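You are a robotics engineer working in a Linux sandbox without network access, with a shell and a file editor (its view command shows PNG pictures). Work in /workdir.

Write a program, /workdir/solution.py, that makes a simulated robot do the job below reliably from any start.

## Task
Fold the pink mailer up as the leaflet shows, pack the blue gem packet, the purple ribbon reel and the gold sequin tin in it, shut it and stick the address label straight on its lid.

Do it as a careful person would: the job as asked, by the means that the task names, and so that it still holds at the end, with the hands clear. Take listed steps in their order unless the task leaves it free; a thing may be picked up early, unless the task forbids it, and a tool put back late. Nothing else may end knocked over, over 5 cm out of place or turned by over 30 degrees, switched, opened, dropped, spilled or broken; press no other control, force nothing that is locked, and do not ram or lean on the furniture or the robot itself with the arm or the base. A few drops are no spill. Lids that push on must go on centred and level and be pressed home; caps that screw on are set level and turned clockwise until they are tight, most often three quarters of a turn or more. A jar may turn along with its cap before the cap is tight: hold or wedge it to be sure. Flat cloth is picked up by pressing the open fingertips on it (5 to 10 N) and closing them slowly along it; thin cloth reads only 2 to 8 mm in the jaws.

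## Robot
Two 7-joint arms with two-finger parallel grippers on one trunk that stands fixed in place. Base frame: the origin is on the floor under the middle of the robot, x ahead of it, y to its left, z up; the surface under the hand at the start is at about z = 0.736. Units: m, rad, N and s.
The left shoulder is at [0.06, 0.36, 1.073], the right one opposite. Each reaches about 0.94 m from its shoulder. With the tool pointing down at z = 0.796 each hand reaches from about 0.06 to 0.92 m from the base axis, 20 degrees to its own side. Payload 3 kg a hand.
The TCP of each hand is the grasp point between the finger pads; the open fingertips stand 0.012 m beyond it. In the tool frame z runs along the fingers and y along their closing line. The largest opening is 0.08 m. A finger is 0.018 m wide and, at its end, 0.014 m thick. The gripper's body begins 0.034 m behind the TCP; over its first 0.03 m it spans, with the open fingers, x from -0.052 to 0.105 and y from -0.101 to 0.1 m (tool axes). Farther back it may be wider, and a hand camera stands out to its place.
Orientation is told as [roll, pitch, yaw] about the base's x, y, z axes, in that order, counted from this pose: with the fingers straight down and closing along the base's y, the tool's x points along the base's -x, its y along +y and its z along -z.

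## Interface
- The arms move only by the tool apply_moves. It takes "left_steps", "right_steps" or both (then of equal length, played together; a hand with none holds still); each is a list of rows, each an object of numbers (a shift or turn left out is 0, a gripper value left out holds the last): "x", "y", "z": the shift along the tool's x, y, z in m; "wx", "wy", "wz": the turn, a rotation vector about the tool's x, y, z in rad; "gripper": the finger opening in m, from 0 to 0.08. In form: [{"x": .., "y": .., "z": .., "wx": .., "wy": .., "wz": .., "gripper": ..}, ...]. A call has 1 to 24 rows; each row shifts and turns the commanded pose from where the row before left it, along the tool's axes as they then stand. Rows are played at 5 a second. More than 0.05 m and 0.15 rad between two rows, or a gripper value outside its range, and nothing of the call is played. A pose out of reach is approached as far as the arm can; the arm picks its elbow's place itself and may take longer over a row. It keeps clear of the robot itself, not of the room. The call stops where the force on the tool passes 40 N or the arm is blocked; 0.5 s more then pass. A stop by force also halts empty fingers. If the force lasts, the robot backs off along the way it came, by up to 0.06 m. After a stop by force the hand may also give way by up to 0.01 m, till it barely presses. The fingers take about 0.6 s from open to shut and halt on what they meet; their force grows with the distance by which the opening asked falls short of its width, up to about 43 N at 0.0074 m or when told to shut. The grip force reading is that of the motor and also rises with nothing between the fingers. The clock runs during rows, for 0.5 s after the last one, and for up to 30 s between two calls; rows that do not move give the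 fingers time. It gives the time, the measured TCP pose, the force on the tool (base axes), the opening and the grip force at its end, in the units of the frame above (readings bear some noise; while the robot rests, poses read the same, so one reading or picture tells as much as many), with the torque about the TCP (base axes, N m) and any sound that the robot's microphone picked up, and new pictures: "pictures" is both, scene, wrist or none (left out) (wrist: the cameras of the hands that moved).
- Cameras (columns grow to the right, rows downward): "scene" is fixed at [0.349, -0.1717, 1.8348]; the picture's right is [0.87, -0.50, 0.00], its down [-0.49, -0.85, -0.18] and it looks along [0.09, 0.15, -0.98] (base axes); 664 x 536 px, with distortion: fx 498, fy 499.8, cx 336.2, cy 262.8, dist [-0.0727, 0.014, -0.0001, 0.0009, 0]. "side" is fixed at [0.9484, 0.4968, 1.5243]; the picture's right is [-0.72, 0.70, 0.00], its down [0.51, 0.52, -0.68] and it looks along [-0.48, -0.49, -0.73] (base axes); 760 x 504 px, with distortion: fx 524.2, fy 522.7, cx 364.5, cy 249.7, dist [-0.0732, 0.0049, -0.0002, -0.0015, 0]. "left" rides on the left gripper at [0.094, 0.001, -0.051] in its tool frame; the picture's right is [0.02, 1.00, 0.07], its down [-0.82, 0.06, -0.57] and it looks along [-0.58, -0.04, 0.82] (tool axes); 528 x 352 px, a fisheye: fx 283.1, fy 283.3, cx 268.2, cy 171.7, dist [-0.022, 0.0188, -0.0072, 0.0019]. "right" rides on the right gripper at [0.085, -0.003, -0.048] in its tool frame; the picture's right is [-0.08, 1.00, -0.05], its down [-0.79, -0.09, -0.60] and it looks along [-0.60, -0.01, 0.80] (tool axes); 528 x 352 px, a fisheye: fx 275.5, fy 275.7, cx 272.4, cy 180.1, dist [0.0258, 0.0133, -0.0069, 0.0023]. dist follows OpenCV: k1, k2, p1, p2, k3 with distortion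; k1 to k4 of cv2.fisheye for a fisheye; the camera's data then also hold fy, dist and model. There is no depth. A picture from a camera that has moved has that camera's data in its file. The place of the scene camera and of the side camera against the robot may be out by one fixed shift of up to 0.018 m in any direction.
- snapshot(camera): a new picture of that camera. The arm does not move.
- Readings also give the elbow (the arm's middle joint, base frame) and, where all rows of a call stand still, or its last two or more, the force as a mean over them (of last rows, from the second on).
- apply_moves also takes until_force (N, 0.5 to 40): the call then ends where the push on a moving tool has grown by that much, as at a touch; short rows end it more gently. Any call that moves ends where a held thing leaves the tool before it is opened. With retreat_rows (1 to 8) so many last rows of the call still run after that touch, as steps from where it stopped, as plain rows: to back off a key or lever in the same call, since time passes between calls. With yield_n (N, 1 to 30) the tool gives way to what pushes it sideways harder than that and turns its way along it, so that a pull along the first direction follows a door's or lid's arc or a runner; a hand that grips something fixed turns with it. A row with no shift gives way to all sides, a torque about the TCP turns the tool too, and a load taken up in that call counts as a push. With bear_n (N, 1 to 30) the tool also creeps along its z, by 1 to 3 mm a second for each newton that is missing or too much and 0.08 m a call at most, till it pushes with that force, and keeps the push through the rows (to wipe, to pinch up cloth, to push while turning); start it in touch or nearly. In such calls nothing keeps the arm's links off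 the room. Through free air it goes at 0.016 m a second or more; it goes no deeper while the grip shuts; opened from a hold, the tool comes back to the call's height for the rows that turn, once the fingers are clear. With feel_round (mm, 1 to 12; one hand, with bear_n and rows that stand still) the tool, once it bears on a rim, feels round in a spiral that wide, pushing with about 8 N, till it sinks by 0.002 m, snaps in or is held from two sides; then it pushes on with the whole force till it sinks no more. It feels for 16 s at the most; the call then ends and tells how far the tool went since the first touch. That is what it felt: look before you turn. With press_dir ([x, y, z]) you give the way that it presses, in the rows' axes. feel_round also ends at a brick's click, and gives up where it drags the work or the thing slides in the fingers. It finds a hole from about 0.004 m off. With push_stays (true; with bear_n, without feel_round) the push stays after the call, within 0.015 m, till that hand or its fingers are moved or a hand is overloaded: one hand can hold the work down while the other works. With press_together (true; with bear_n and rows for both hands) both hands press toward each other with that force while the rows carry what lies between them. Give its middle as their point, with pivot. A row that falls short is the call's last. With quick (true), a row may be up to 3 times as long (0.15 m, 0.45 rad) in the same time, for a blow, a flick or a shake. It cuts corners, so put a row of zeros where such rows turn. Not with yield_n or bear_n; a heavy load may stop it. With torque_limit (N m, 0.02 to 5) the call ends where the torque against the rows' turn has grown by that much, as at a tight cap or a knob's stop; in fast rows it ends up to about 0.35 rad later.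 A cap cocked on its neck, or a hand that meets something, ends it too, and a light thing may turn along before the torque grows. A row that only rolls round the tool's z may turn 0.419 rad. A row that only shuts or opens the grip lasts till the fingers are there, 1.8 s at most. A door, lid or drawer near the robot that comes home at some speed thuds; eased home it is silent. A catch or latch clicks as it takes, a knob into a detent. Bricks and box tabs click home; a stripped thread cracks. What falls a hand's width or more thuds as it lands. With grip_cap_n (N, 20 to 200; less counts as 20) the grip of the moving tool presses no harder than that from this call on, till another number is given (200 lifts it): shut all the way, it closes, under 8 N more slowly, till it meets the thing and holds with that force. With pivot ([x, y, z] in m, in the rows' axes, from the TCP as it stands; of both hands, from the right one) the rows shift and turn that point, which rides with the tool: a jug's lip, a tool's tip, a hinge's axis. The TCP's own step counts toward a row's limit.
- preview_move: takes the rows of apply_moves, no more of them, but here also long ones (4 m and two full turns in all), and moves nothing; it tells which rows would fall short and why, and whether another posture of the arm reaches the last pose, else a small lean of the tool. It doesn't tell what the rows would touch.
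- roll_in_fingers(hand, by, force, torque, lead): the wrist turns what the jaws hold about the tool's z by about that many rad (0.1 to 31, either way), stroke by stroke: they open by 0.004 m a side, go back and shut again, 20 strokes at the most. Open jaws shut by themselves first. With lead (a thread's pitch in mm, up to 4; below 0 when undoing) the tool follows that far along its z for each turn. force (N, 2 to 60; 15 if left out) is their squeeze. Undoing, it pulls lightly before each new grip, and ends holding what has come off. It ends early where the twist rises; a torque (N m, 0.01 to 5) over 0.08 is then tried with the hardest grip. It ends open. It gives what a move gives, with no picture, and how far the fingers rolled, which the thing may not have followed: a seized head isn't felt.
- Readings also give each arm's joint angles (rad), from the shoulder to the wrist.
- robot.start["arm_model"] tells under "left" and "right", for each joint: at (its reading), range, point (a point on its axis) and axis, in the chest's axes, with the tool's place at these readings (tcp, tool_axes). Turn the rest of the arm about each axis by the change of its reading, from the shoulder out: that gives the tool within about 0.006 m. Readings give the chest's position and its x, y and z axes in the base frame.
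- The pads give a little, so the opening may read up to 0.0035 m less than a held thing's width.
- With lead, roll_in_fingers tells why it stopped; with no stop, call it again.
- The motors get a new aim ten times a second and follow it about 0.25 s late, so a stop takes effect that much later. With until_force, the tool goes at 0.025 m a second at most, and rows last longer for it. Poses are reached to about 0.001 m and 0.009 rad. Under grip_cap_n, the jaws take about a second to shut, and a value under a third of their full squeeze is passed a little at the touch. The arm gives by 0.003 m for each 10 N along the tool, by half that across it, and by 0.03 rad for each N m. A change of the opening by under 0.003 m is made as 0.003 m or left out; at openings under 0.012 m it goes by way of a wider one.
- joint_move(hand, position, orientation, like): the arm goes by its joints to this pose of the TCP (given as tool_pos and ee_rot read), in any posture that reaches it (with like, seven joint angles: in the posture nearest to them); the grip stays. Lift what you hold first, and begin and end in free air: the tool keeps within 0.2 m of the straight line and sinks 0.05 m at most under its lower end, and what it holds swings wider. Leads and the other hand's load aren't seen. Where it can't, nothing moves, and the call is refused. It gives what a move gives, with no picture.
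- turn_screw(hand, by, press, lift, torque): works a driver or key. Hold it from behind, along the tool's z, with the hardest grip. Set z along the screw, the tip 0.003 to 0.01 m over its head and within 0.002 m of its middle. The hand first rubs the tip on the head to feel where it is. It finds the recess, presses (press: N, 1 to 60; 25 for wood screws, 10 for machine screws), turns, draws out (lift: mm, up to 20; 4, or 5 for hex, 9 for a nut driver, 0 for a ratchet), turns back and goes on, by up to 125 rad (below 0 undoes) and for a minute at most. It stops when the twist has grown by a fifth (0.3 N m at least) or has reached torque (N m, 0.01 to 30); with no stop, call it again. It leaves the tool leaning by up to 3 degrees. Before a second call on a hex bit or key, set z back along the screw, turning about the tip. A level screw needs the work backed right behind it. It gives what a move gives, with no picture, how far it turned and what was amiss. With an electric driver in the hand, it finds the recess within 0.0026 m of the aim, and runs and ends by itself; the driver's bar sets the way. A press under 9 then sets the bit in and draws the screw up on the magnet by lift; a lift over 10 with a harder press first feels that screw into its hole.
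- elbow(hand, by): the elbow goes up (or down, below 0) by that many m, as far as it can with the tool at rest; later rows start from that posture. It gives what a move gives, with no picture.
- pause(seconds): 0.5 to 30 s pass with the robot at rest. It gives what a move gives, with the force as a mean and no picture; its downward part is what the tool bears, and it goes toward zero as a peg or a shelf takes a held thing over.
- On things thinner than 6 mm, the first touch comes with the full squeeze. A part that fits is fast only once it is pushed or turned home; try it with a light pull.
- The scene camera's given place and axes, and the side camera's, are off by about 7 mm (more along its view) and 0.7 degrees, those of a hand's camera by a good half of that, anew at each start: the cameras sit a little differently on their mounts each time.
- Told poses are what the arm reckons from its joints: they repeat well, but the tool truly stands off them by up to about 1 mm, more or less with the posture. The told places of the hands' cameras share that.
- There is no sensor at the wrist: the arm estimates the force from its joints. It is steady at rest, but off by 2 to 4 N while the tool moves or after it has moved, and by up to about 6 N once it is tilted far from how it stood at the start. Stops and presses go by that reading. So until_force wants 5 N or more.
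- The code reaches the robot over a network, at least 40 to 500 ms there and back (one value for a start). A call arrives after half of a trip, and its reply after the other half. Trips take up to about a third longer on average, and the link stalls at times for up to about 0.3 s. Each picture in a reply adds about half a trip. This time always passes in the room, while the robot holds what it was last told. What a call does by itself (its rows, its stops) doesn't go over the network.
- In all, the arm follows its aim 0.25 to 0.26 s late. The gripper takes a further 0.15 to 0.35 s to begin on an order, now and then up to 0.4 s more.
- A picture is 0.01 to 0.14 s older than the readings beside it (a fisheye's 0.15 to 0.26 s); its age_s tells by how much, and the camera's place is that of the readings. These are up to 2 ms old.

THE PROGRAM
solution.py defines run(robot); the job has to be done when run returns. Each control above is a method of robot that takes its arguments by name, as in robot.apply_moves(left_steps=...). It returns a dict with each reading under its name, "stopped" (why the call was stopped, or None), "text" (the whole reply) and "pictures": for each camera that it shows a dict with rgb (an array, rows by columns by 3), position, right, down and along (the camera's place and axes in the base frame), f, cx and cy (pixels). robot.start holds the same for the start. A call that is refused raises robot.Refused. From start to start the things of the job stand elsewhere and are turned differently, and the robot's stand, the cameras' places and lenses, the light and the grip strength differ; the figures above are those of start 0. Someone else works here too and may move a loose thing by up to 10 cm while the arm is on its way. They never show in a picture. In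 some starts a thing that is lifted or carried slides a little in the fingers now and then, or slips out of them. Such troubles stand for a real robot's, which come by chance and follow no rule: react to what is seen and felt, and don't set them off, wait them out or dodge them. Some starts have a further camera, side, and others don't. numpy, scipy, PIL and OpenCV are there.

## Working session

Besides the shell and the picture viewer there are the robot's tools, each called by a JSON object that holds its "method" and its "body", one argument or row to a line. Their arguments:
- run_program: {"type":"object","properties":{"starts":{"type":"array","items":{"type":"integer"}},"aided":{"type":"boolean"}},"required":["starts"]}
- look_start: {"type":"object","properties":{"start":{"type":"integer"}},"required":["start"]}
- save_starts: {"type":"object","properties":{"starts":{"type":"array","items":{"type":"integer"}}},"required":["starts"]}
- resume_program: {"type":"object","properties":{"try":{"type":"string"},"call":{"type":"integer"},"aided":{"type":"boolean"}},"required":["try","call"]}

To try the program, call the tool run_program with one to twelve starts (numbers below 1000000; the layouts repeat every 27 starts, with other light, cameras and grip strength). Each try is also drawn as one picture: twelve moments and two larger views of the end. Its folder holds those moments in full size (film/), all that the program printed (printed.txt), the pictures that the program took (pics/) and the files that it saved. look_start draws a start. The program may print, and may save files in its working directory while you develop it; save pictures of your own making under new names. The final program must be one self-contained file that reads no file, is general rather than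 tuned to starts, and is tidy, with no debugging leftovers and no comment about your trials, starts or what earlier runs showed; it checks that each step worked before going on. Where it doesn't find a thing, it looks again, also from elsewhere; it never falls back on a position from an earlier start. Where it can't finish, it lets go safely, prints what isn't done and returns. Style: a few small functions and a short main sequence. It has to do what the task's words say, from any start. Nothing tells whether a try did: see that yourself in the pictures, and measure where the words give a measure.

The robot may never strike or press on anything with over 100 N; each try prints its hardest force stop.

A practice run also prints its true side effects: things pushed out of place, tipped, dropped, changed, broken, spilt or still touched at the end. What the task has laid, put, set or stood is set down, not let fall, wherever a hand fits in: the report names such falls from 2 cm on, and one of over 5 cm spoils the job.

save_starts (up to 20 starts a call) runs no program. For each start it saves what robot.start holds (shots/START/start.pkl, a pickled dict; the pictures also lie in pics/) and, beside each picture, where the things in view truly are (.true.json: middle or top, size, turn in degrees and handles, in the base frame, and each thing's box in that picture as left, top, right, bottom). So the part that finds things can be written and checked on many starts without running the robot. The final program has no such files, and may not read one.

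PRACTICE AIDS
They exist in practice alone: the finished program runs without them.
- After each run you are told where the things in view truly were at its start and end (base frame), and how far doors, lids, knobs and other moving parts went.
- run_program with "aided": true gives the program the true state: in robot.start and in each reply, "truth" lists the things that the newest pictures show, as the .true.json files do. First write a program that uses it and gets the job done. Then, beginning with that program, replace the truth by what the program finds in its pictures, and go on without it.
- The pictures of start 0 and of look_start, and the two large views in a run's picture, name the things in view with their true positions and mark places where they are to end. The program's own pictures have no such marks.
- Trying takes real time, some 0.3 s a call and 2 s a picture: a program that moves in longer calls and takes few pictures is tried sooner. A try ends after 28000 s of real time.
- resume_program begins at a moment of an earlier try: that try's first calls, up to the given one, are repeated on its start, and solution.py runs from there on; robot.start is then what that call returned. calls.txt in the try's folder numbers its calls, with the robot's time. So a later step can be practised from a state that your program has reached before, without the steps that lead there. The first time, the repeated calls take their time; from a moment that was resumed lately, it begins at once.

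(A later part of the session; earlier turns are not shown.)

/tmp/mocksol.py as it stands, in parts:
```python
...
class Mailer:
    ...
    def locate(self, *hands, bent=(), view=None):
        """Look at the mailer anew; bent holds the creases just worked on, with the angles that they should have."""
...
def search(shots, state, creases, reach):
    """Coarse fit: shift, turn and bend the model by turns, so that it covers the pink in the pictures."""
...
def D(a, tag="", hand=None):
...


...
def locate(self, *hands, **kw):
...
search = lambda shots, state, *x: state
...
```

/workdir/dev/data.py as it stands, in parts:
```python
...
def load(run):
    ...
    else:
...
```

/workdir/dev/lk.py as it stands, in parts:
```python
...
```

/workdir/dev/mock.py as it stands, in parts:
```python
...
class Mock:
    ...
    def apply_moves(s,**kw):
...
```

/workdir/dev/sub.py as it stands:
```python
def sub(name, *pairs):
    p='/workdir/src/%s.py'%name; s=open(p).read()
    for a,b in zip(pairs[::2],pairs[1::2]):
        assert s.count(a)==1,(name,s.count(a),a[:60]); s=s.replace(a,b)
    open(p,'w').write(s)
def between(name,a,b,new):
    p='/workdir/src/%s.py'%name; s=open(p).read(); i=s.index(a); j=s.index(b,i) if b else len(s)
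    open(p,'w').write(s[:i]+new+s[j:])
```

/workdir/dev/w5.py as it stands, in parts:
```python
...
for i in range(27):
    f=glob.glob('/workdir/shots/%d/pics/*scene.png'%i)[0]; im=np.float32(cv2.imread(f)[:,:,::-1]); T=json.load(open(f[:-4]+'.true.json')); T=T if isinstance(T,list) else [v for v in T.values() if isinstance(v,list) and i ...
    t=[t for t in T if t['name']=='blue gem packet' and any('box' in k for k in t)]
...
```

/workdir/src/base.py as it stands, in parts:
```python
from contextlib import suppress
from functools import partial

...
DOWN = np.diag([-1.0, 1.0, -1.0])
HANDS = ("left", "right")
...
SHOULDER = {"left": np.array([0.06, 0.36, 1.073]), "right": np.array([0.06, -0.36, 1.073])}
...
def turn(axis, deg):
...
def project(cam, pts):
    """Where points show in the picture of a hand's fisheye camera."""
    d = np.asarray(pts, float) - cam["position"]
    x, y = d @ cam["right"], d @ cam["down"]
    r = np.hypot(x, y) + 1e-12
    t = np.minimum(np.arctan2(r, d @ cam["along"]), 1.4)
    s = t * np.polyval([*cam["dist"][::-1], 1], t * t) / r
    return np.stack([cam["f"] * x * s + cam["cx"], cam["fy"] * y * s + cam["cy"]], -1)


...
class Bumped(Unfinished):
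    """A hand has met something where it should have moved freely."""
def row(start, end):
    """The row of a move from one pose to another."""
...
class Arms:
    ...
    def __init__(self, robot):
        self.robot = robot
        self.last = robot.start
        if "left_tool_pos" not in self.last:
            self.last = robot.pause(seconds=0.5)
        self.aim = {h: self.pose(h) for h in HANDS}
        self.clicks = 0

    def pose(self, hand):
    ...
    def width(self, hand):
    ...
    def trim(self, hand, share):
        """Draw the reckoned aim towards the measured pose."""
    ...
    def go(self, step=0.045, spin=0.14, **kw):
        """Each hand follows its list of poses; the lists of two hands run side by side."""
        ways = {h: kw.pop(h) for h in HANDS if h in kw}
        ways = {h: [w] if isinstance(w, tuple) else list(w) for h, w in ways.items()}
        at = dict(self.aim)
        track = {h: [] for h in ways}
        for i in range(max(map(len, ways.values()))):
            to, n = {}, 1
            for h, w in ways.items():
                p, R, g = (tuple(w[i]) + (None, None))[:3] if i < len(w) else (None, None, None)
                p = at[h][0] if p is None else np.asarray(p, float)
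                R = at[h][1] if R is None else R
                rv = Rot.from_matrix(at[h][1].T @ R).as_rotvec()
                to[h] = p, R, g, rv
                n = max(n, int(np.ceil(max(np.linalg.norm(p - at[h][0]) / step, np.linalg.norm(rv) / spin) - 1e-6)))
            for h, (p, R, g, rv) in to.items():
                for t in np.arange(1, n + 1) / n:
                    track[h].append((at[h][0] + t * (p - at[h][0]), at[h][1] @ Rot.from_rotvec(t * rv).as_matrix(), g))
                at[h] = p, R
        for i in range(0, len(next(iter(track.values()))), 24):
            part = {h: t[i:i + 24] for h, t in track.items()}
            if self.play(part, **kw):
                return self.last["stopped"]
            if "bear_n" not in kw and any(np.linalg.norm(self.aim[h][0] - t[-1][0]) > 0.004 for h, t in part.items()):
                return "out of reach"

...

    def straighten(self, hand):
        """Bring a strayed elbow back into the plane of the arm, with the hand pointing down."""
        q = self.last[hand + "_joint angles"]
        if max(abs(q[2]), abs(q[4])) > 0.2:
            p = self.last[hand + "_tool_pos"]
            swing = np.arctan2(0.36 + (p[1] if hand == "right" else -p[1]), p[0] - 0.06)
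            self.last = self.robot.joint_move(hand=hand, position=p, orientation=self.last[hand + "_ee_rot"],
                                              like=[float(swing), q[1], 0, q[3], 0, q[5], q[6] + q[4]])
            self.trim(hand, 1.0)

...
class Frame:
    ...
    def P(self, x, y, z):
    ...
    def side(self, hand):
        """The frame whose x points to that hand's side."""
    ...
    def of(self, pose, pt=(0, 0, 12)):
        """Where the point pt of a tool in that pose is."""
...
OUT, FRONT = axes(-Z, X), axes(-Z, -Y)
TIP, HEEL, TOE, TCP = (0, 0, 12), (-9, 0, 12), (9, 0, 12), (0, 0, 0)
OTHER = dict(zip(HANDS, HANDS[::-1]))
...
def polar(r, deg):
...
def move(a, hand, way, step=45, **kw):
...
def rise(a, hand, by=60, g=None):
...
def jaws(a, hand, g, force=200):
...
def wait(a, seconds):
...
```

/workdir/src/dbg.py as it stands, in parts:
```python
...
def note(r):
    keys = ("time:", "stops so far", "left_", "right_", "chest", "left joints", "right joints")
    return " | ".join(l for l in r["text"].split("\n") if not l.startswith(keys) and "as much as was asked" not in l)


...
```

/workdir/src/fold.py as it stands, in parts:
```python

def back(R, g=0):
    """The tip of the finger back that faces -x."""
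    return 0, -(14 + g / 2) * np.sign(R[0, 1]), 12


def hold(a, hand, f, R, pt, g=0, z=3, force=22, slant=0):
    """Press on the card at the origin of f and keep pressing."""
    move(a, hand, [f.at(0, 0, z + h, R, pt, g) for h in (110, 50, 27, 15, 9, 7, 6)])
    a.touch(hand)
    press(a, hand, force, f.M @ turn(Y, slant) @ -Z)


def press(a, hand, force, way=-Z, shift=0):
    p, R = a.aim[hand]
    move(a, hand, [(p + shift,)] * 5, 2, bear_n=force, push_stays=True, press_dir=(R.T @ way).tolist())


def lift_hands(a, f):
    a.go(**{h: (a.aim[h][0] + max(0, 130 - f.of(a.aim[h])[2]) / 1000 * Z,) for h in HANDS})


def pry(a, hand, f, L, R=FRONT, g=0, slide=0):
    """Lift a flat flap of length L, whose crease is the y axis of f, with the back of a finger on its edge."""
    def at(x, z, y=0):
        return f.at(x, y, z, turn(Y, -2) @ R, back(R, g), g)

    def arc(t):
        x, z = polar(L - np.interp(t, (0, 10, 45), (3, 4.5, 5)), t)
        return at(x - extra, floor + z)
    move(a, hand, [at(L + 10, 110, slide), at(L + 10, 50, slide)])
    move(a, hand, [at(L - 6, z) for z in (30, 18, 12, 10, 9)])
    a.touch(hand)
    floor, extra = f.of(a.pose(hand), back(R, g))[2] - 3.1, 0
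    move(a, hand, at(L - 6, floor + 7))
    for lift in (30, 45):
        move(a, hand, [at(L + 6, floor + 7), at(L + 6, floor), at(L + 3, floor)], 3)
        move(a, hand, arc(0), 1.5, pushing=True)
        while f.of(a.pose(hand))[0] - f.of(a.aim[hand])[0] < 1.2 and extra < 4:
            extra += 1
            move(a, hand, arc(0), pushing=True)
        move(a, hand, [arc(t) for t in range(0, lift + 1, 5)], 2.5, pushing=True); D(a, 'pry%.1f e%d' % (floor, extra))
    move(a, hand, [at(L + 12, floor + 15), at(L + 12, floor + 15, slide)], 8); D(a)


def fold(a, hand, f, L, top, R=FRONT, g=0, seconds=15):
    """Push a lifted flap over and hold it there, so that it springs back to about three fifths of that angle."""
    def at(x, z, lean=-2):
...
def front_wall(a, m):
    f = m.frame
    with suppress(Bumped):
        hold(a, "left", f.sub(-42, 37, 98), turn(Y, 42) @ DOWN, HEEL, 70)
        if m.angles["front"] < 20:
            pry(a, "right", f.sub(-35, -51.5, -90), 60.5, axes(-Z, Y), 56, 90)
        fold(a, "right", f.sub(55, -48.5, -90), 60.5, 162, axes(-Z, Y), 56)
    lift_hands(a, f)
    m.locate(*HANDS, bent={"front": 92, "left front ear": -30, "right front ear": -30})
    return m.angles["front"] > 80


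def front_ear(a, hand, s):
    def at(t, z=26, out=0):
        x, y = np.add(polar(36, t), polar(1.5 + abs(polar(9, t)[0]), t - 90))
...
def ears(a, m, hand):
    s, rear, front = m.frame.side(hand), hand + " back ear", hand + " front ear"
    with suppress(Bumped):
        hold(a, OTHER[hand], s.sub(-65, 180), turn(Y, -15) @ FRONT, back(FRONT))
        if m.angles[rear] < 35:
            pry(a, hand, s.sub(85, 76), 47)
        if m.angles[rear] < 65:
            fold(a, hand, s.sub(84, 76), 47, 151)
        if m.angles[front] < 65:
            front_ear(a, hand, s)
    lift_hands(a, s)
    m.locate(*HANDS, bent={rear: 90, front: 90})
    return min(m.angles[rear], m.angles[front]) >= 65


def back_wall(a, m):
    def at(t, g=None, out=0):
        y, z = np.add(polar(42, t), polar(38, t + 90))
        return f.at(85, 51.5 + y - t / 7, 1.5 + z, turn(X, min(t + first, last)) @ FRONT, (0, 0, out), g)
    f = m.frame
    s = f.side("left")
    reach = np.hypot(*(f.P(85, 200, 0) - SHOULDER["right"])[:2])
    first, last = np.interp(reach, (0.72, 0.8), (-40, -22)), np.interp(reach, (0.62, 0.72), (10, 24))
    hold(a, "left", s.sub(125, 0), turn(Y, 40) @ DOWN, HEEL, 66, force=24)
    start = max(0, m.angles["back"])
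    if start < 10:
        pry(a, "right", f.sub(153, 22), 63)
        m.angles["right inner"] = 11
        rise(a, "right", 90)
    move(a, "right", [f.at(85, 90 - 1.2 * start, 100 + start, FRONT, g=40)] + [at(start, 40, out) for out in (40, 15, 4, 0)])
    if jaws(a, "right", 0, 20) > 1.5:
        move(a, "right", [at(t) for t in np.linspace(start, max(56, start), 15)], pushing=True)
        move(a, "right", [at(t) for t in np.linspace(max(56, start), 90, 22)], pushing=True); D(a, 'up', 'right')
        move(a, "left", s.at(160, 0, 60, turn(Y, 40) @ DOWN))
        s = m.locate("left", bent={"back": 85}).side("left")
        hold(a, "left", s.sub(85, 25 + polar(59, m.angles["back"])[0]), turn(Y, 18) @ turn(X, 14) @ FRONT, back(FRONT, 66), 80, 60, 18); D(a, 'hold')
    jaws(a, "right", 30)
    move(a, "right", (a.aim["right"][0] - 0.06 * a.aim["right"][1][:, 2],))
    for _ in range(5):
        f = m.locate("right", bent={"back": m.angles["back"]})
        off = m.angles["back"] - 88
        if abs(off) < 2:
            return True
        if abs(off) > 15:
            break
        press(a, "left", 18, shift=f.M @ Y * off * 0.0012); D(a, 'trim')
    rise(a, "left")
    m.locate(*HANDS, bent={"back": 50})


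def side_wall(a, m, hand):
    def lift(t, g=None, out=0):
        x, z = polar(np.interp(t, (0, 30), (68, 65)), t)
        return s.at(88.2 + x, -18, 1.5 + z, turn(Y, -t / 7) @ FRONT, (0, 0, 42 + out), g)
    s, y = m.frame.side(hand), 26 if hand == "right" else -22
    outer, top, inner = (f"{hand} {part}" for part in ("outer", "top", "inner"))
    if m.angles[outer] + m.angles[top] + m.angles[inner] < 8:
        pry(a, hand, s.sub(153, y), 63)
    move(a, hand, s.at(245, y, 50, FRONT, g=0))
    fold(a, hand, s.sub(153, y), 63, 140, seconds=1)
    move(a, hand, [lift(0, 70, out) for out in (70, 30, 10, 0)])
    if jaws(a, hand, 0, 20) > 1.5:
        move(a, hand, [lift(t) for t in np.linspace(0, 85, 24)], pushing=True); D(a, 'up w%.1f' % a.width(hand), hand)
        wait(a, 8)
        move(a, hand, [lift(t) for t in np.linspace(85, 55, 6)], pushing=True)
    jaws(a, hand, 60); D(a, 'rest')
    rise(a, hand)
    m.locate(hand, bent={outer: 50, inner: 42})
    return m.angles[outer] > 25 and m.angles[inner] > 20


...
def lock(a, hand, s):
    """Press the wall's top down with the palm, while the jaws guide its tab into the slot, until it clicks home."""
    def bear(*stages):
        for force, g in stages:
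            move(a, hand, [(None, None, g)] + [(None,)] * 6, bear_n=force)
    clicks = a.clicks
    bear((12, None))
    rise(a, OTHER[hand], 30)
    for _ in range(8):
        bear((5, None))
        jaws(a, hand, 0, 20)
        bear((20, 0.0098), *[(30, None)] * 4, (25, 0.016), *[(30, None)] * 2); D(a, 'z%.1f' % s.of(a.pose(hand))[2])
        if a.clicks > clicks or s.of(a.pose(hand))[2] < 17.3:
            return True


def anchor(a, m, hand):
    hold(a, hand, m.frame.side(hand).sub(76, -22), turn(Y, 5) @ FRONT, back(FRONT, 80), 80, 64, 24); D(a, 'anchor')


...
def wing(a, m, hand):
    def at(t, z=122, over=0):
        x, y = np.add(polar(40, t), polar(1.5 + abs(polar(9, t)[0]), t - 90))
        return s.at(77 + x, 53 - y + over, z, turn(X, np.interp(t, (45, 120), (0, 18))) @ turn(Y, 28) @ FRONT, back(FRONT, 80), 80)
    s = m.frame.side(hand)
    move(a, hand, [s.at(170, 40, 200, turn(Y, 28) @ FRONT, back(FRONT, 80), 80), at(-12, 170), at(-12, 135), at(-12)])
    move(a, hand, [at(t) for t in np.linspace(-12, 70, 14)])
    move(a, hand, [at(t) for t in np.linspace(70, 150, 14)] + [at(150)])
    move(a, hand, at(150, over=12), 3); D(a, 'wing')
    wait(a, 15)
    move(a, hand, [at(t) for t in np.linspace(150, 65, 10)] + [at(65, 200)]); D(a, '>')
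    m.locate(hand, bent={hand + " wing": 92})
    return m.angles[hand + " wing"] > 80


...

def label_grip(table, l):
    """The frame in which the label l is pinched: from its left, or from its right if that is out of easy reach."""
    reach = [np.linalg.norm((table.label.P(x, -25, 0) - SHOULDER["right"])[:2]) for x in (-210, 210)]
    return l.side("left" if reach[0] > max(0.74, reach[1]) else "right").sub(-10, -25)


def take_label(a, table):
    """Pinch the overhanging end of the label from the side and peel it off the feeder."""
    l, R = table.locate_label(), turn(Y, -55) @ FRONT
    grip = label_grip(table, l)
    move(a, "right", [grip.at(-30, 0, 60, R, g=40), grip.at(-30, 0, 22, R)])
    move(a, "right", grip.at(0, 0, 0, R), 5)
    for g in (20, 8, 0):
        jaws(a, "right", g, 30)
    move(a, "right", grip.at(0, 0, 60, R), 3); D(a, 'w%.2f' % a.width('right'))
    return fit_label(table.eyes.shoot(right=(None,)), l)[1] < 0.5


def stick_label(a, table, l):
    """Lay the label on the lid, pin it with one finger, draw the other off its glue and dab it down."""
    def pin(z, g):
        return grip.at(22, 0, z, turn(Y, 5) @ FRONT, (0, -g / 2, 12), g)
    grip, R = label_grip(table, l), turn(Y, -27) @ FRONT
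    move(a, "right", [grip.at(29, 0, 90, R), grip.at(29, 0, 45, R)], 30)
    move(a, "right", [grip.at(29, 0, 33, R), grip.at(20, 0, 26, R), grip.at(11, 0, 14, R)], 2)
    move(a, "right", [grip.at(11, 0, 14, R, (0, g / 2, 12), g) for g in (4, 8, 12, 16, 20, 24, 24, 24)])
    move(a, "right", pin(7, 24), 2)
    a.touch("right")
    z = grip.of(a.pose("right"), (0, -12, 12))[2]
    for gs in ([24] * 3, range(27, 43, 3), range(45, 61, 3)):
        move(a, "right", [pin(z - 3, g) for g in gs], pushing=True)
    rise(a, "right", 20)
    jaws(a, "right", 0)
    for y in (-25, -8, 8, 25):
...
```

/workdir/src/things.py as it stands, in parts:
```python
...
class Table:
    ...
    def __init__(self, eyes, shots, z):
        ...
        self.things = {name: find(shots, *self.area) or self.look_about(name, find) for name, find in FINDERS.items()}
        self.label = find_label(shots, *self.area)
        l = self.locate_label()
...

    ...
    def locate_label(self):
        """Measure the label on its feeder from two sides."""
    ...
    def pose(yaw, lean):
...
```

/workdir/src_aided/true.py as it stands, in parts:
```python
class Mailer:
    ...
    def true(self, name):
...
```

View /workdir/v/b.png

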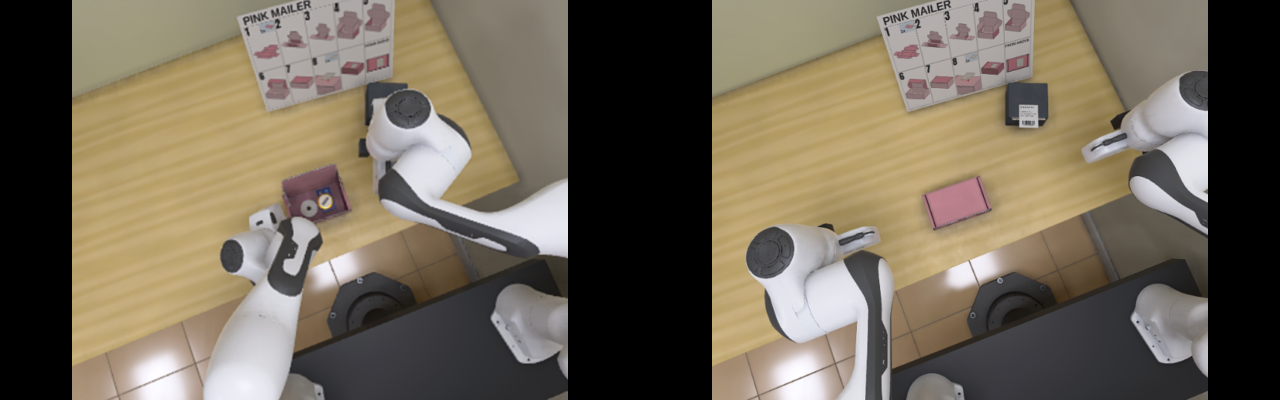

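```bash
cd /workdir; cat > dev/lb.py <<'E'
import sys,json,numpy as np
from scipy.spatial.transform import Rotation as Rot
for run in sys.argv[1:]:
    L=[json.loads(l) for l in open('/workdir/runs/%s/log.txt'%run)]; T={}; l0=None; print(run); last=None
    for i,(n,kw,r) in enumerate(L):
        N={t['name']:t for t in r.get('truth') or []}; T.update(N); l=T.get('address label'); l0=l0 or l
        if 'right_steps' not in kw or i<len(L)-45 or 'address label' not in N: continue
        R=Rot.from_euler('xyz',r['right_ee_rot']).as_matrix()@np.diag([-1,1,-1]); tip=r['right_tool_pos']+R[:,2]*.012
        m=T['pink mailer']
        if np.linalg.norm(tip-l0['centre'])<.07: m=l0
        elif np.linalg.norm(tip-m['centre'])>.13: continue
        M=Rot.from_euler('z',m['yaw'],degrees=True).as_matrix(); s='lab(%.0f %.0f %.0f) t%s y%.0f'%(*(M.T@(np.array(l['centre'])-m['centre'])*1000),l['tilt'],l['yaw']-m['yaw'])
        if s!=last: print(' ',i,'tip(%.0f %.0f %.0f)g%.0f'%(*(M.T@(tip-m['centre'])*1000),r['right_gripper_width']*1000),s)
        last=s
E
python3 dev/lb.py 085_start0 085_start11 085_start2; grep -n "0\.5\b\|-\.5" dev/mock.py | cut -c1-220
```

```text
085_start0
  519 tip(-40 -25 24)g40 lab(0 0 0) t0 y0
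  521 tip(-10 -26 1)g20 lab(0 0 1) t0 y0
  522 tip(-10 -26 1)g8 lab(0 0 4) t0 y0
  523 tip(-10 -26 1)g0 lab(0 0 6) t2 y0
  524 tip(-10 -25 60)g0 lab(-3 1 52) t39 y1
  528 tip(38 -24 106)g0 lab(42 1 96) t65 y2
  529 tip(21 -24 75)g0 lab(30 2 75) t23 y1
  530 tip(30 -24 80)g24 lab(29 2 75) t23 y2
  531 tip(19 -24 70)g24 lab(15 2 74) t21 y2
  532 tip(19 -25 63)g24 lab(16 2 69) t2 y1
  534 tip(10 -25 62)g42 lab(16 1 60) t3 y2
  535 tip(0 -25 63)g60 lab(16 0 60) t3 y1
  536 tip(-1 -25 81)g60 lab(15 0 60) t3 y1
  538 tip(4 -26 67)g0 lab(16 0 60) t3 y1
  541 tip(4 25 67)g0 lab(16 1 60) t3 y1
085_start11
  545 tip(-40 -25 23)g40 lab(0 0 0) t0 y0
  547 tip(-10 -25 1)g20 lab(0 0 1) t0 y0
  548 tip(-10 -25 1)g8 lab(1 0 4) t0 y0
  549 tip(-10 -26 1)g0 lab(1 0 6) t1 y0
  550 tip(-9 -25 62)g0 lab(-2 1 54) t39 y0
  554 tip(40 -26 105)g0 lab(43 0 96) t65 y1
  555 tip(21 -23 76)g0 lab(31 3 76) t24 y0
  556 tip(31 -23 81)g24 lab(34 3 76) t28 y0
  557 tip(19 -23 68)g24 lab(33 4 70) t15 y0
  558 tip(19 -23 63)g24 lab(34 2 61) t2 y3
  560 tip(8 -24 63)g42 lab(34 1 60) t3 y3
085_start2
  564 tip(-42 -23 23)g40 lab(0 0 0) t0 y0
  566 tip(-11 -23 1)g20 lab(0 0 1) t0 y0
  567 tip(-11 -23 1)g8 lab(0 0 4) t0 y0
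  568 tip(-11 -23 1)g0 lab(0 0 6) t0 y0
  569 tip(-11 -23 60)g0 lab(-3 -0 52) t39 y0
  573 tip(37 -23 108)g0 lab(41 0 97) t65 y1
  574 tip(21 -24 74)g0 lab(31 -1 74) t22 y1
  575 tip(31 -24 80)g24 lab(37 -0 75) t29 y-1
  576 tip(20 -24 69)g24 lab(32 -1 73) t24 y-1
  577 tip(19 -24 63)g24 lab(29 -1 68) t2 y-1
  578 tip(19 -25 62)g24 lab(29 -2 67) t2 y-1
  579 tip(10 -25 62)g42 lab(29 -3 61) t3 y-1
  580 tip(0 -25 63)g60 lab(29 -2 61) t3 y-1
  581 tip(-0 -25 81)g60 lab(28 -2 60) t3 y-1
  585 tip(4 6 68)g0 lab(28 -3 60) t3 y-1
52:            print(sys.argv[1:],[(k,round(float(v[3]),2)) for k,v in s.rec.items() if v[3]<-.505],*['%s:%s%s%s;'%(k,' gap%.0f%s'%(d[0]*1000,d[1]) if d[0]<.006 else '',' %.2f%s'%m[:2] if m[0]<.1 else '',' SHORT%.0f@%d'%
```

```bash
cd /workdir && python3 - <<'E'
import cv2,glob,json,numpy as np
I=[]
for i in range(27):
    f=glob.glob('/workdir/shots/%d/pics/*scene.png'%i)[0]; im=cv2.imread(f); c=json.load(open(f[:-4]+'.json')); T=json.load(open(f[:-4]+'.true.json')); T=[v for v in T.values() if isinstance(v,list) and isinstance(v[0],dict)][0]
    l=[t for t in T if t['name']=='address label'][0]['centre']
    if l[1]<-.385: continue
    y,x=np.meshgrid(np.arange(-.1,-.9,-.005),np.arange(1.15,.2,-.005)); P=np.stack([x,y,x*0+l[2]-.075],-1)-c['position']
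    Q=P@np.array([c['right'],c['down'],c['along']]).T
    px=cv2.projectPoints(Q.reshape(-1,3),np.zeros(3),np.zeros(3),np.array([[c['f'],0,c['cx']],[0,c['fy'],c['cy']],[0,0,1]]),np.array(c['dist']))[0].reshape(*x.shape,2).astype('f')
    o=cv2.remap(im,px[...,0],px[...,1],1)
    for v in (80,100,120): o[::4,v]=(0,0,255)
    cv2.putText(o,'%d %.2f'%(i,l[1]),(2,186),0,.4,(0,255,255),1); I.append(o)
I+=[I[0]*0]*(-len(I)%6); cv2.imwrite('v/a.png',np.vstack([np.hstack(I[i:i+6]) for i in range(0,len(I),6)])); print(len(I))
E
```

```text
18
```

View /workdir/v/a.png

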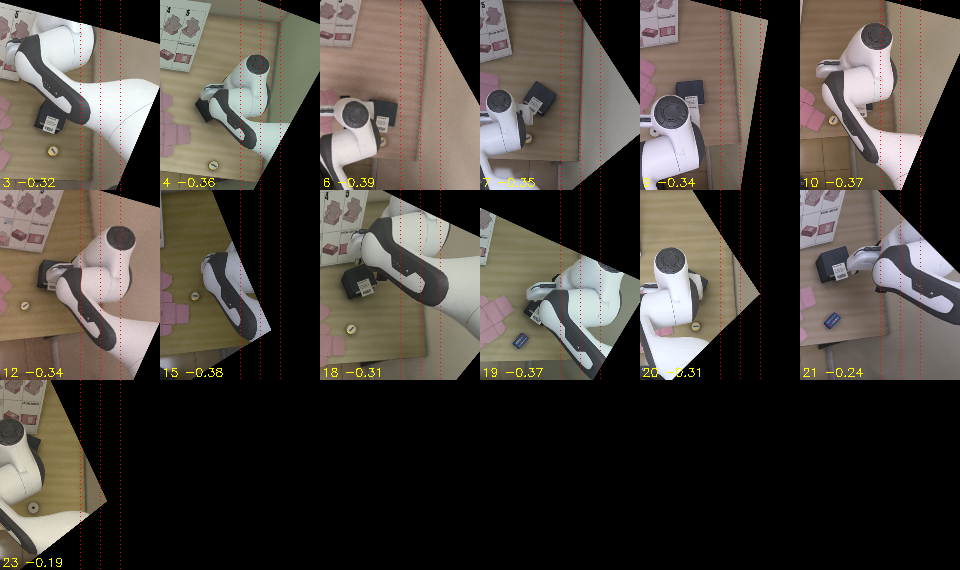

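```bash
cd /workdir && python3 - <<'E'
import glob,json,re,numpy as np
tot=0; free=0
for f in sorted(glob.glob('runs/*/log.txt')):
    if int(f[5:8])<60 or f[5:8]=='078': continue
    prev=None
    for i,l in enumerate(open(f)):
        n,kw,r=json.loads(l)
        if 'left_ft_force' not in r: continue
        if n=='apply_moves': tot+=1
        s=r.get('stopped') or ''
        if 'passed its limit' in s and prev:
            h='left' if 'left hand' in s else 'right'
            print(f[5:8]+f[14:-8].rjust(3),i,h[0],re.search(r'row (\d+)',s)[1]+'/%d'%len(kw.get('left_steps') or kw.get('right_steps')),re.search(r'at (\d+)',s)[1],'F%.0f>%.0f'%(np.linalg.norm(prev[h+'_ft_force']),np.linalg.norm(r[h+'_ft_force'])),*[k[:4]+str(v) for k,v in kw.items() if 'steps' not in k],'' if h+'_steps' in kw else 'IDLE',end='; ')
        prev=r
print(tot)
E
```

```text
064 15 29 r 11/13 40 F2>2 bear11 ; 065 15 34 r 5/5 40 F6>9 ; 066 10 48 l 22/24 40 F0>2 ; 070 10 4 r 6/11 49 F28>3 bear28 ; 071 10 80 l 5/8 40 F27>2 bear26 ; 076 13 166 l 8/9 40 F3>4 ; 076 13 167 l 2/18 40 F4>3 ; 076 13 330 l 23/24 43 F3>5 ; 079 23 103 l 5/14 40 F23>4 IDLE; 079 23 286 r 4/7 40 F26>3 bear25 ; 085  0 44 l 17/17 40 F1>2 unti6 ; 085  0 246 r 4/7 40 F31>4 bear30 ; 085  0 248 r 1/7 40 F32>5 bear30 ; 085  0 254 r 7/7 40 F7>7 bear20 ; 085  0 342 l 1/7 41 F32>2 bear25 ; 085 10 125 l 5/14 40 F21>3 IDLE; 085 10 455 l 1/8 40 F6>1 grip200 ; 085  2 288 r 7/7 42 F30>5 bear30 ; 085  2 306 r 3/7 40 F5>5 bear20 ; 4430
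```

```bash
cd /workdir; f() { python3 dev/lk.py $1 $2 $3 $4 | awk '{g=$6; if ($2=="b") g=$6; s=""; for(i=1;i<=NF;i++){ if($i~/^o[0-9]/)o=substr($i,2); if($i~/^w[0-9]/)w=substr($i,2); if($i~/^i[0-9]/)n=substr($i,2); if($i~/^g[0-9]/)g=$i; if($i=="click")s="!"} printf "%s %s w%.0f %+.1f%s| ", $2,g,w,o+w+n-270,s} END{print ""}'; }; f 085_start2 right 282 321; f 085_start11 left 346 374; f 085_start10 left 374 388
```

```text
b12 g12.2 w52 -4.8| b5 g11.7 w53 -4.0| b g9.0 w59 -0.1| b20 g10.6 w64 -1.6| b30 g9.2 w68 +0.1| b30 g19.1 w62 -9.6| b30 g12.6 w64 -3.8| b30 g12.2 w65 -3.3| b25 g16.3 w70 -7.8| b30 g16.3 w75 -8.8| b30 g16.3 w75 -8.9| b5 g16.3 w73 -8.4| b g13.6 w72 -5.9| b20 g13.6 w72 -5.8| b30 g12.6 w71 -4.8| b30 g12.6 w71 -4.8| b30 g12.6 w71 -4.8| b30 g12.6 w71 -4.7| b25 g17.7 w70 -3.9| b30 g17.7 w70 -4.0| b30 g17.7 w70 -4.0| b5 g17.7 w69 -8.2| b g9.2 w68 -0.1| b20 g13.3 w63 -5.6| b30 g14.5 w67 -6.4| b30 g14.5 w69 -6.5| b30 g14.5 w71 -6.3| b30 g14.5 w71 -6.4| b25 g14.3 w72 -6.5| b30 g14.5 w72 -6.4| b30 g14.5 w72 -6.5| b5 g17.0 w70 -8.0| b g9.2 w69 +0.0| b20 g9.2 w70 +0.1| b30 g9.2 w70 +0.1| b30 g9.2 w71 +0.1| b30 g9.2 w71 +0.2| b30 g9.2 w72 +0.1| b25 g16.1 w80 +0.5!| 
b5 g11.6 w53 -4.0| b g9.0 w59 -0.2| b20 g10.4 w70 -1.7| b30 g10.4 w70 -1.7| b30 g10.4 w70 -1.7| b30 g10.4 w70 -1.7| b30 g10.4 w70 -1.7| b25 g16.3 w70 -1.1| b30 g16.3 w70 -1.2| b30 g16.3 w70 -1.3| b5 g16.3 w67 -6.3| b g9.2 w68 +0.1| b20 g10.5 w70 -1.9| b30 g10.5 w70 -1.8| b30 g10.5 w70 -1.8| b30 g10.4 w70 -1.8| b30 g10.4 w70 -1.7| b25 g16.3 w70 -1.7| b30 g16.3 w70 -1.9| b30 g16.3 w70 -1.9| b5 g16.3 w69 -2.2| b g9.2 w69 +0.0| b20 g9.2 w71 +0.1| b30 g9.2 w72 +0.2| b30 g9.4 w75 +0.2| b30 g9.4 w77 +0.4| b30 g9.4 w80 +0.3!| b25 g16.3 w91 +0.2| 
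b5 g11.6 w53 -3.8| b g9.0 w58 -0.2| b20 g12.0 w70 -3.8| b30 g12.0 w70 -3.7| b30 g11.8 w70 -3.6| b30 g11.8 w70 -3.6| b30 g11.8 w70 -3.6| b25 g15.8 w70 -3.3| b30 g15.8 w71 -3.3| b30 g15.8 w71 -3.5| b5 g16.0 w69 -6.3| b g9.2 w69 +0.4| b20 g10.6 w90 -0.1!| b30 g10.6 w91 +0.1| 
```

```bash
cd /workdir; python3 - <<'E'
import sys; sys.path.insert(0,'dev')
from sub import *
between('fold','    for _ in range(8):\n        bear((5','def anchor','''    for attempt in range(8):
        bear((5, None))
        jaws(a, hand, 0, 20)
        bear((20, None), *[(29, None)] * 7 * min(attempt, 2), (24, 0.014), (25, None)); D(a, 'z%.1f' % s.of(a.pose(hand))[2])
        if a.clicks > clicks or s.of(a.pose(hand))[2] < 17.3:
            bear((25, 0.018), (29, None), (29, None))
            return True


''')
# stops: restore holds, go on after a jolt
sub('base','''        self.clicks = 0
''','''        self.clicks, self.holds = 0, {}
''')
between('base','        for i in range(0, len(next(iter(track.values()))), 24):','    def straighten','''        jolts = 0
        while any(track.values()):
            part, done = {h: t[:24] for h, t in track.items()}, 24
            stop = self.play(part, **kw)
            if stop and "passed its limit" in stop:
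                for hand, push in list(self.holds.items()):
                    self.press(hand, *push)
                jolts += 1
                if "bear_n" in kw or "until_force" in kw and any(f"({h} hand)" in stop for h in part):
                    return stop
                if jolts > 1 or not kw and any(f"({h} hand)" in stop for h in part):
                    raise Bumped(stop)
                done = int(re.search(r"row (\\d+)|$", stop)[1] or 1) - 1
            elif stop and "blocked" in stop:
                raise Bumped(stop)
            elif stop or "bear_n" not in kw and any(np.linalg.norm(self.aim[h][0] - t[-1][0]) > 0.004 for h, t in part.items()):
                return stop or "out of reach"
            track = {h: t[done:] for h, t in track.items()}

    def play(self, tracks, pushing=False, **kw):
        steps = {}
        for hand, track in tracks.items():
            self.holds.pop(hand, None)
            rows = steps[hand + "_steps"] = []
            for p, R, g in track:
                rows.append(row(self.aim[hand], (p, R)))
                if g is not None:
                    rows[-1]["gripper"] = float(g)
                self.aim[hand] = p, R
        self.last = self.robot.apply_moves(**steps, **kw)
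        self.clicks += "click" in str(self.last.get("heard"))
        for hand in HANDS:
            if self.last["stopped"] or hand in tracks and "bear_n" in kw:
                self.trim(hand, 1.0)
            elif hand in tracks and not pushing:
                self.trim(hand, 0.4)
        return self.last["stopped"]

    def press(self, hand, force, way=-Z, shift=0):
        """Push that way, and keep pushing until the hand is moved."""
        p, R = self.aim[hand]
        for _ in range(3):
            track = [(q, R, None) for q in np.linspace(self.aim[hand][0], p + shift, 2 + int(np.linalg.norm(shift) / 0.002))[1:]]
            if not self.play({hand: track + track[-1:] * 4}, bear_n=force, push_stays=True, press_dir=(R.T @ way).tolist()):
                break
        self.holds[hand] = force, way

''')
sub('base','from contextlib import suppress\n','import re\nfrom contextlib import contextmanager, suppress\n','''"""Each hand follows its list of poses; the lists of two hands run side by side."""''','''"""Each hand follows its list of poses, side by side; after one jolt in a wanted contact, the move goes on."""''')
between('fold','def press(','def pry(','''@contextmanager
def then_clear(a, f, *hands):
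    """End the block early if a hand bumps into something; in any case, let go and lift these hands clear."""
    with suppress(Bumped):
        yield
    for hand in hands:
        if a.last[hand + "_gripper_force"] > 10 and 1.5 < a.width(hand) < 30:
            jaws(a, hand, 50)
    a.go(**{h: (a.aim[h][0] + max(0, 130 - f.of(a.aim[h])[2]) / 1000 * Z,) for h in hands})


''')
sub('fold','    press(a, hand, force, f.M','    a.press(hand, force, f.M','press(a, "left", 18, shift','a.press("left", 18, shift',
'''    with suppress(Bumped):
        hold(a, "left", f.sub(-42''','''    with then_clear(a, f, *HANDS):
        hold(a, "left", f.sub(-42''','''    lift_hands(a, f)
    m.locate(*HANDS, bent={"front"''','''    m.locate(*HANDS, bent={"front"''',
'''    with suppress(Bumped):
        hold(a, OTHER''','''    with then_clear(a, s, *HANDS):
        hold(a, OTHER''','    lift_hands(a, s)\n','')
between('fold','''    hold(a, "left", s.sub(125, 0)''','def side_wall','''    start = max(0, m.angles["back"])
    with then_clear(a, f, *HANDS):
        hold(a, "left", s.sub(125, 0), turn(Y, 40) @ DOWN, HEEL, 66, force=24)
        if start < 10:
            pry(a, "right", f.sub(153, 22), 63)
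            m.angles["right inner"] = 11
            rise(a, "right", 90)
        move(a, "right", [f.at(85, 90 - 1.2 * start, 100 + start, FRONT, g=40)] + [at(start, 40, out) for out in (40, 15, 4, 0)])
        if jaws(a, "right", 0, 20) > 1.5:
            move(a, "right", [at(t) for t in np.linspace(start, max(56, start), 15)], pushing=True)
            move(a, "right", [at(t) for t in np.linspace(max(56, start), 90, 22)], pushing=True); D(a, 'up', 'right')
            move(a, "left", s.at(160, 0, 60, turn(Y, 40) @ DOWN))
            if keep_upright(a, m):
                return True
    m.locate(*HANDS, bent={"back": 50})


def keep_upright(a, m):
    """The left hand takes the raised back wall over by the top of its ear, and shifts that until the wall stands square."""
    s = m.locate("left", bent={"back": 85}).side("left")
    hold(a, "left", s.sub(85, 25 + polar(59, m.angles["back"])[0]), turn(Y, 18) @ turn(X, 14) @ FRONT, back(FRONT, 66), 80, 60, 18); D(a, 'hold')
    jaws(a, "right", 30)
    move(a, "right", (a.aim["right"][0] - 0.06 * a.aim["right"][1][:, 2],))
    for _ in range(5):
        f = m.locate("right", bent={"back": m.angles["back"]})
        off = m.angles["back"] - 88
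        if not 2 < abs(off) < 15:
            break
        a.press("left", 18, shift=f.M @ Y * off * 0.001); D(a, 'trim')
    return abs(off) < 3


''')
sub('fold','''    with then_clear(a, f, *HANDS):
        hold(a, "left", s.sub(125''','''    with suppress(Bumped):
        hold(a, "left", s.sub(125''','''    m.locate(*HANDS, bent={"back": 50})''','''    clear(a, f, *HANDS)
    m.locate(*HANDS, bent={"back": 50})''')
between('fold','@contextmanager','def pry(','''def clear(a, f, *hands, height=130):
    """Let go of the card and lift these hands clear of it."""
    for hand in hands:
        if a.last[hand + "_gripper_force"] > 10 and 1.5 < a.width(hand) < 30:
            jaws(a, hand, 60)
    a.go(**{h: (a.aim[h][0] + max(0, height - f.of(a.aim[h])[2]) / 1000 * Z,) for h in hands})


''')
sub('base','contextmanager, ','')
sub('fold','with then_clear(a, f, *HANDS):','with suppress(Bumped):','with then_clear(a, s, *HANDS):','with suppress(Bumped):',
'''    m.locate(*HANDS, bent={"front"''','''    clear(a, f, *HANDS)
    m.locate(*HANDS, bent={"front"''','''    m.locate(*HANDS, bent={rear''','''    clear(a, s, *HANDS)
    m.locate(*HANDS, bent={rear''','    lift_hands(a, f)\n','    clear(a, f, *HANDS)\n')
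between('fold','''    if m.angles[outer] + m.angles[top]''','''    m.locate(hand, bent={outer''','''    with suppress(Bumped):
        if m.angles[outer] + m.angles[top] + m.angles[inner] < 8:
            pry(a, hand, s.sub(153, y), 63)
        move(a, hand, s.at(245, y, 50, FRONT, g=0))
        fold(a, hand, s.sub(153, y), 63, 140, seconds=1)
        move(a, hand, [lift(0, 70, out) for out in (70, 30, 10, 0)])
        if jaws(a, hand, 0, 20) > 1.5:
            move(a, hand, [lift(t) for t in np.linspace(0, 85, 24)], pushing=True); D(a, 'up w%.1f' % a.width(hand), hand)
            wait(a, 8)
            move(a, hand, [lift(t) for t in np.linspace(85, 55, 6)], pushing=True)
    clear(a, s, hand); D(a, 'rest')
''')
between('fold','''    move(a, hand, [s.at(170, 40, 200''','''    m.locate(hand, bent={hand + " wing"''','''    with suppress(Bumped):
        move(a, hand, [s.at(170, 40, 200, turn(Y, 28) @ FRONT, back(FRONT, 80), 80), at(-12, 170), at(-12, 135), at(-12)])
        move(a, hand, [at(t) for t in np.linspace(-12, 70, 14)])
        move(a, hand, [at(t) for t in np.linspace(70, 150, 14)] + [at(150)])
        move(a, hand, at(150, over=12), 3); D(a, 'wing')
        wait(a, 15)
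        move(a, hand, [at(t) for t in np.linspace(150, 65, 10)]); D(a, '>')
    clear(a, s, hand, height=175)
''')
between('fold','def label_grip','''    move(a, "right", grip.at(0, 0, 0, R), 5)''','''def take_label(a, table):
    """Pinch the overhanging end of the label from its left, with the hand as flat as the arm's reach allows, and peel it off."""
    l = table.locate_label()
    for lean, yaw in ((55, 0), (50, 0), (46, 0), (46, 6), (44, 12), (42, 20)):
        grip, R = l.sub(*LABEL_GRIP, yaw), turn(Y, -lean) @ FRONT
        if np.linalg.norm(grip.at(-30, 0, 0, R, (0, 0, 230))[0] - SHOULDER["right"]) < 0.79:
            break
    table.grip_yaw = yaw
    move(a, "right", [grip.at(-30, 0, 60, R, g=40), grip.at(-30, 0, 22, R)])
''')
sub('fold','grip, R = label_grip(table, l), turn','grip, R = l.sub(*LABEL_GRIP, table.grip_yaw), turn','[grip.at(29, 0, 90, R), grip.at(29, 0, 45, R)]','[grip.at(18, 0, 90, R), grip.at(18, 0, 45, R)]',
'[grip.at(29, 0, 33, R), grip.at(20, 0, 26, R), grip.at(11, 0, 14, R)]','[grip.at(18, 0, 33, R), grip.at(9, 0, 26, R), grip.at(0, 0, 14, R)]','grip.at(11, 0, 14, R, (0','grip.at(0, 0, 14, R, (0',
'\n\ndef back(R','\n\nLABEL_GRIP = -10, -25\n\n\ndef back(R')
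sub('dbg','"stops so far", ','"stops so far", "hardest press", ','''n[:90])''','''n.replace("the force on the tool passed its limit at", "F").replace("out of reach, approached as far as the arm can", "short").split(" (the read")[0][:80])''')
E
sed -i 's/move(a, hand, \[at(t) for t in np.linspace(150, 65, 10)\]); D/move(a, hand, [at(t) for t in np.linspace(150, 65, 10)] + [at(65, 200)]); D/' src/fold.py
sed -i 's/^    table.grip_yaw = yaw$/    table.grip_yaw = yaw; D(a, "grip%d,%d" % (lean, yaw))/' src/fold.py
sed -i 's/        self.label = find_label(shots, \*self.area)/        self.label, self.grip_yaw = find_label(shots, *self.area), 0/' src/things.py
./mk stub && (seq 0 26 | OMP_NUM_THREADS=1 BRIEF=1 xargs -P2 -n1 python3 dev/mock.py 2>&1 | sed 's/^.*\[.\([0-9]*\).\] \[[^]]*\]/\1/' | awk 'NF>1' | cut -c1-220 | tail -20); python3 dev/mock.py 23 2>&1 | grep -o "grip[0-9,]*"; python3 dev/mock.py 23 2>&1 | grep "^label" | cut -c1-200
```

```text
11 room: 0.06l4; ears l: 0.04l4; wing r: 0.05l4; shut: 0.07l4 SHORT29@474;
17 room: 0.06l4 SHORT39@51;
label        gap   78 (8, 6)@490 joint (0.63, 'l4', 516) low  39 ymin -0.49 leaflet 0.16
```

```bash
cd /workdir && sed -n 40,52p dev/mock.py | cut -c1-260; SHOW=label python3 dev/mock.py 23 2>&1 | sed -n 1,14p | cut -c1-150
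```

```text
        s.P[hand]=np.array(position),Rot.from_euler('xyz',orientation).as_matrix()@DOWN
        s.Q[hand],e=ik(hand,like,*s.P[hand],it=60,like=np.array(like)); s.note(e); return s.reply()
    def preview_move(s,**kw):
        (k,rows),=kw.items(); h=k[:-6]; p,R=s.P[h]; out=[]
        for r in rows:
            d=R@[r[c] for c in 'xyz']; w=np.array([r['w'+c] for c in 'xyz']); n=int(max(np.linalg.norm(d)/.04,np.linalg.norm(w)/.14))+1
            for _ in range(n): out.append(dict(zip(('x','y','z','wx','wy','wz'),(*(R.T@d/n),*(w/n))))); R=R@Rot.from_rotvec(w/n).as_matrix()
        return dict(text='fall short' if max(x[2] for x in simulate(s.Q,s.G,{k:out},dict(s.P)))>.002 else '')
    def pause(s,seconds): s.t+=seconds; return s.reply()
    def snapshot(s,camera): return s.reply()
    def report(s):
        if os.environ.get('BRIEF'):
            print(sys.argv[1:],[(k,round(float(v[3]),2)) for k,v in s.rec.items() if v[3]<-.505],*['%s:%s%s%s;'%(k,' gap%.0f%s'%(d[0]*1000,d[1]) if d[0]<.006 else '',' %.2f%s'%m[:2] if m[0]<.1 else '',' SHORT%.0f@%d'%(e[0]*1000,e[1]) if e[0]>.002 else '') for 
goal[0.54 0.09] >[0.54 0.43] >[0.72 0.37] drag31-53 473 ('l', [0.02, -0.21, -0.14, 2.39, -0.04, 0.96, -0.1]) ('r', [0.34, -0.18, -0.09, 2.36, -0.02, 0
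474 ('r', [0.36, 0.49, -0.06, 1.66, 0.03, 0.99, 0.29]) err 0
477 ('r', [0.57, 1.02, -0.24, 0.91, -0.22, 1.67, 0.81]) err 0
480 ('r', [0.65, 1.07, -0.27, 1.03, -0.36, 1.55, 0.73]) err 0
481 ('r', [0.63, 1.02, -0.27, 1.18, -0.38, 1.44, 0.75]) err 0
482 ('r', [0.63, 1.02, -0.27, 1.18, -0.38, 1.44, 0.75]) err 0
483 ('r', [0.63, 1.02, -0.27, 1.18, -0.38, 1.44, 0.75]) err 0
484 ('r', [0.63, 1.02, -0.27, 1.18, -0.38, 1.44, 0.75]) err 0
485 ('r', [0.65, 0.92, -0.29, 1.2, -0.39, 1.51, 0.71]) err 0
486 ('r', [0.65, 0.92, -0.29, 1.2, -0.39, 1.51, 0.71]) err 0
489 ('r', [0.91, 0.65, -0.07, 1.65, -0.36, 1.16, 0.84]) err 0
490 ('r', [0.92, 0.74, -0.06, 1.59, -0.36, 1.14, 0.86]) err 0
491 ('r', [0.91, 0.71, -0.07, 1.63, -0.36, 1.13, 0.86]) err 0
492 ('r', [0.59, 0.57, 0.16, 1.95, -0.01, 0.58, 0.52]) err 0
```

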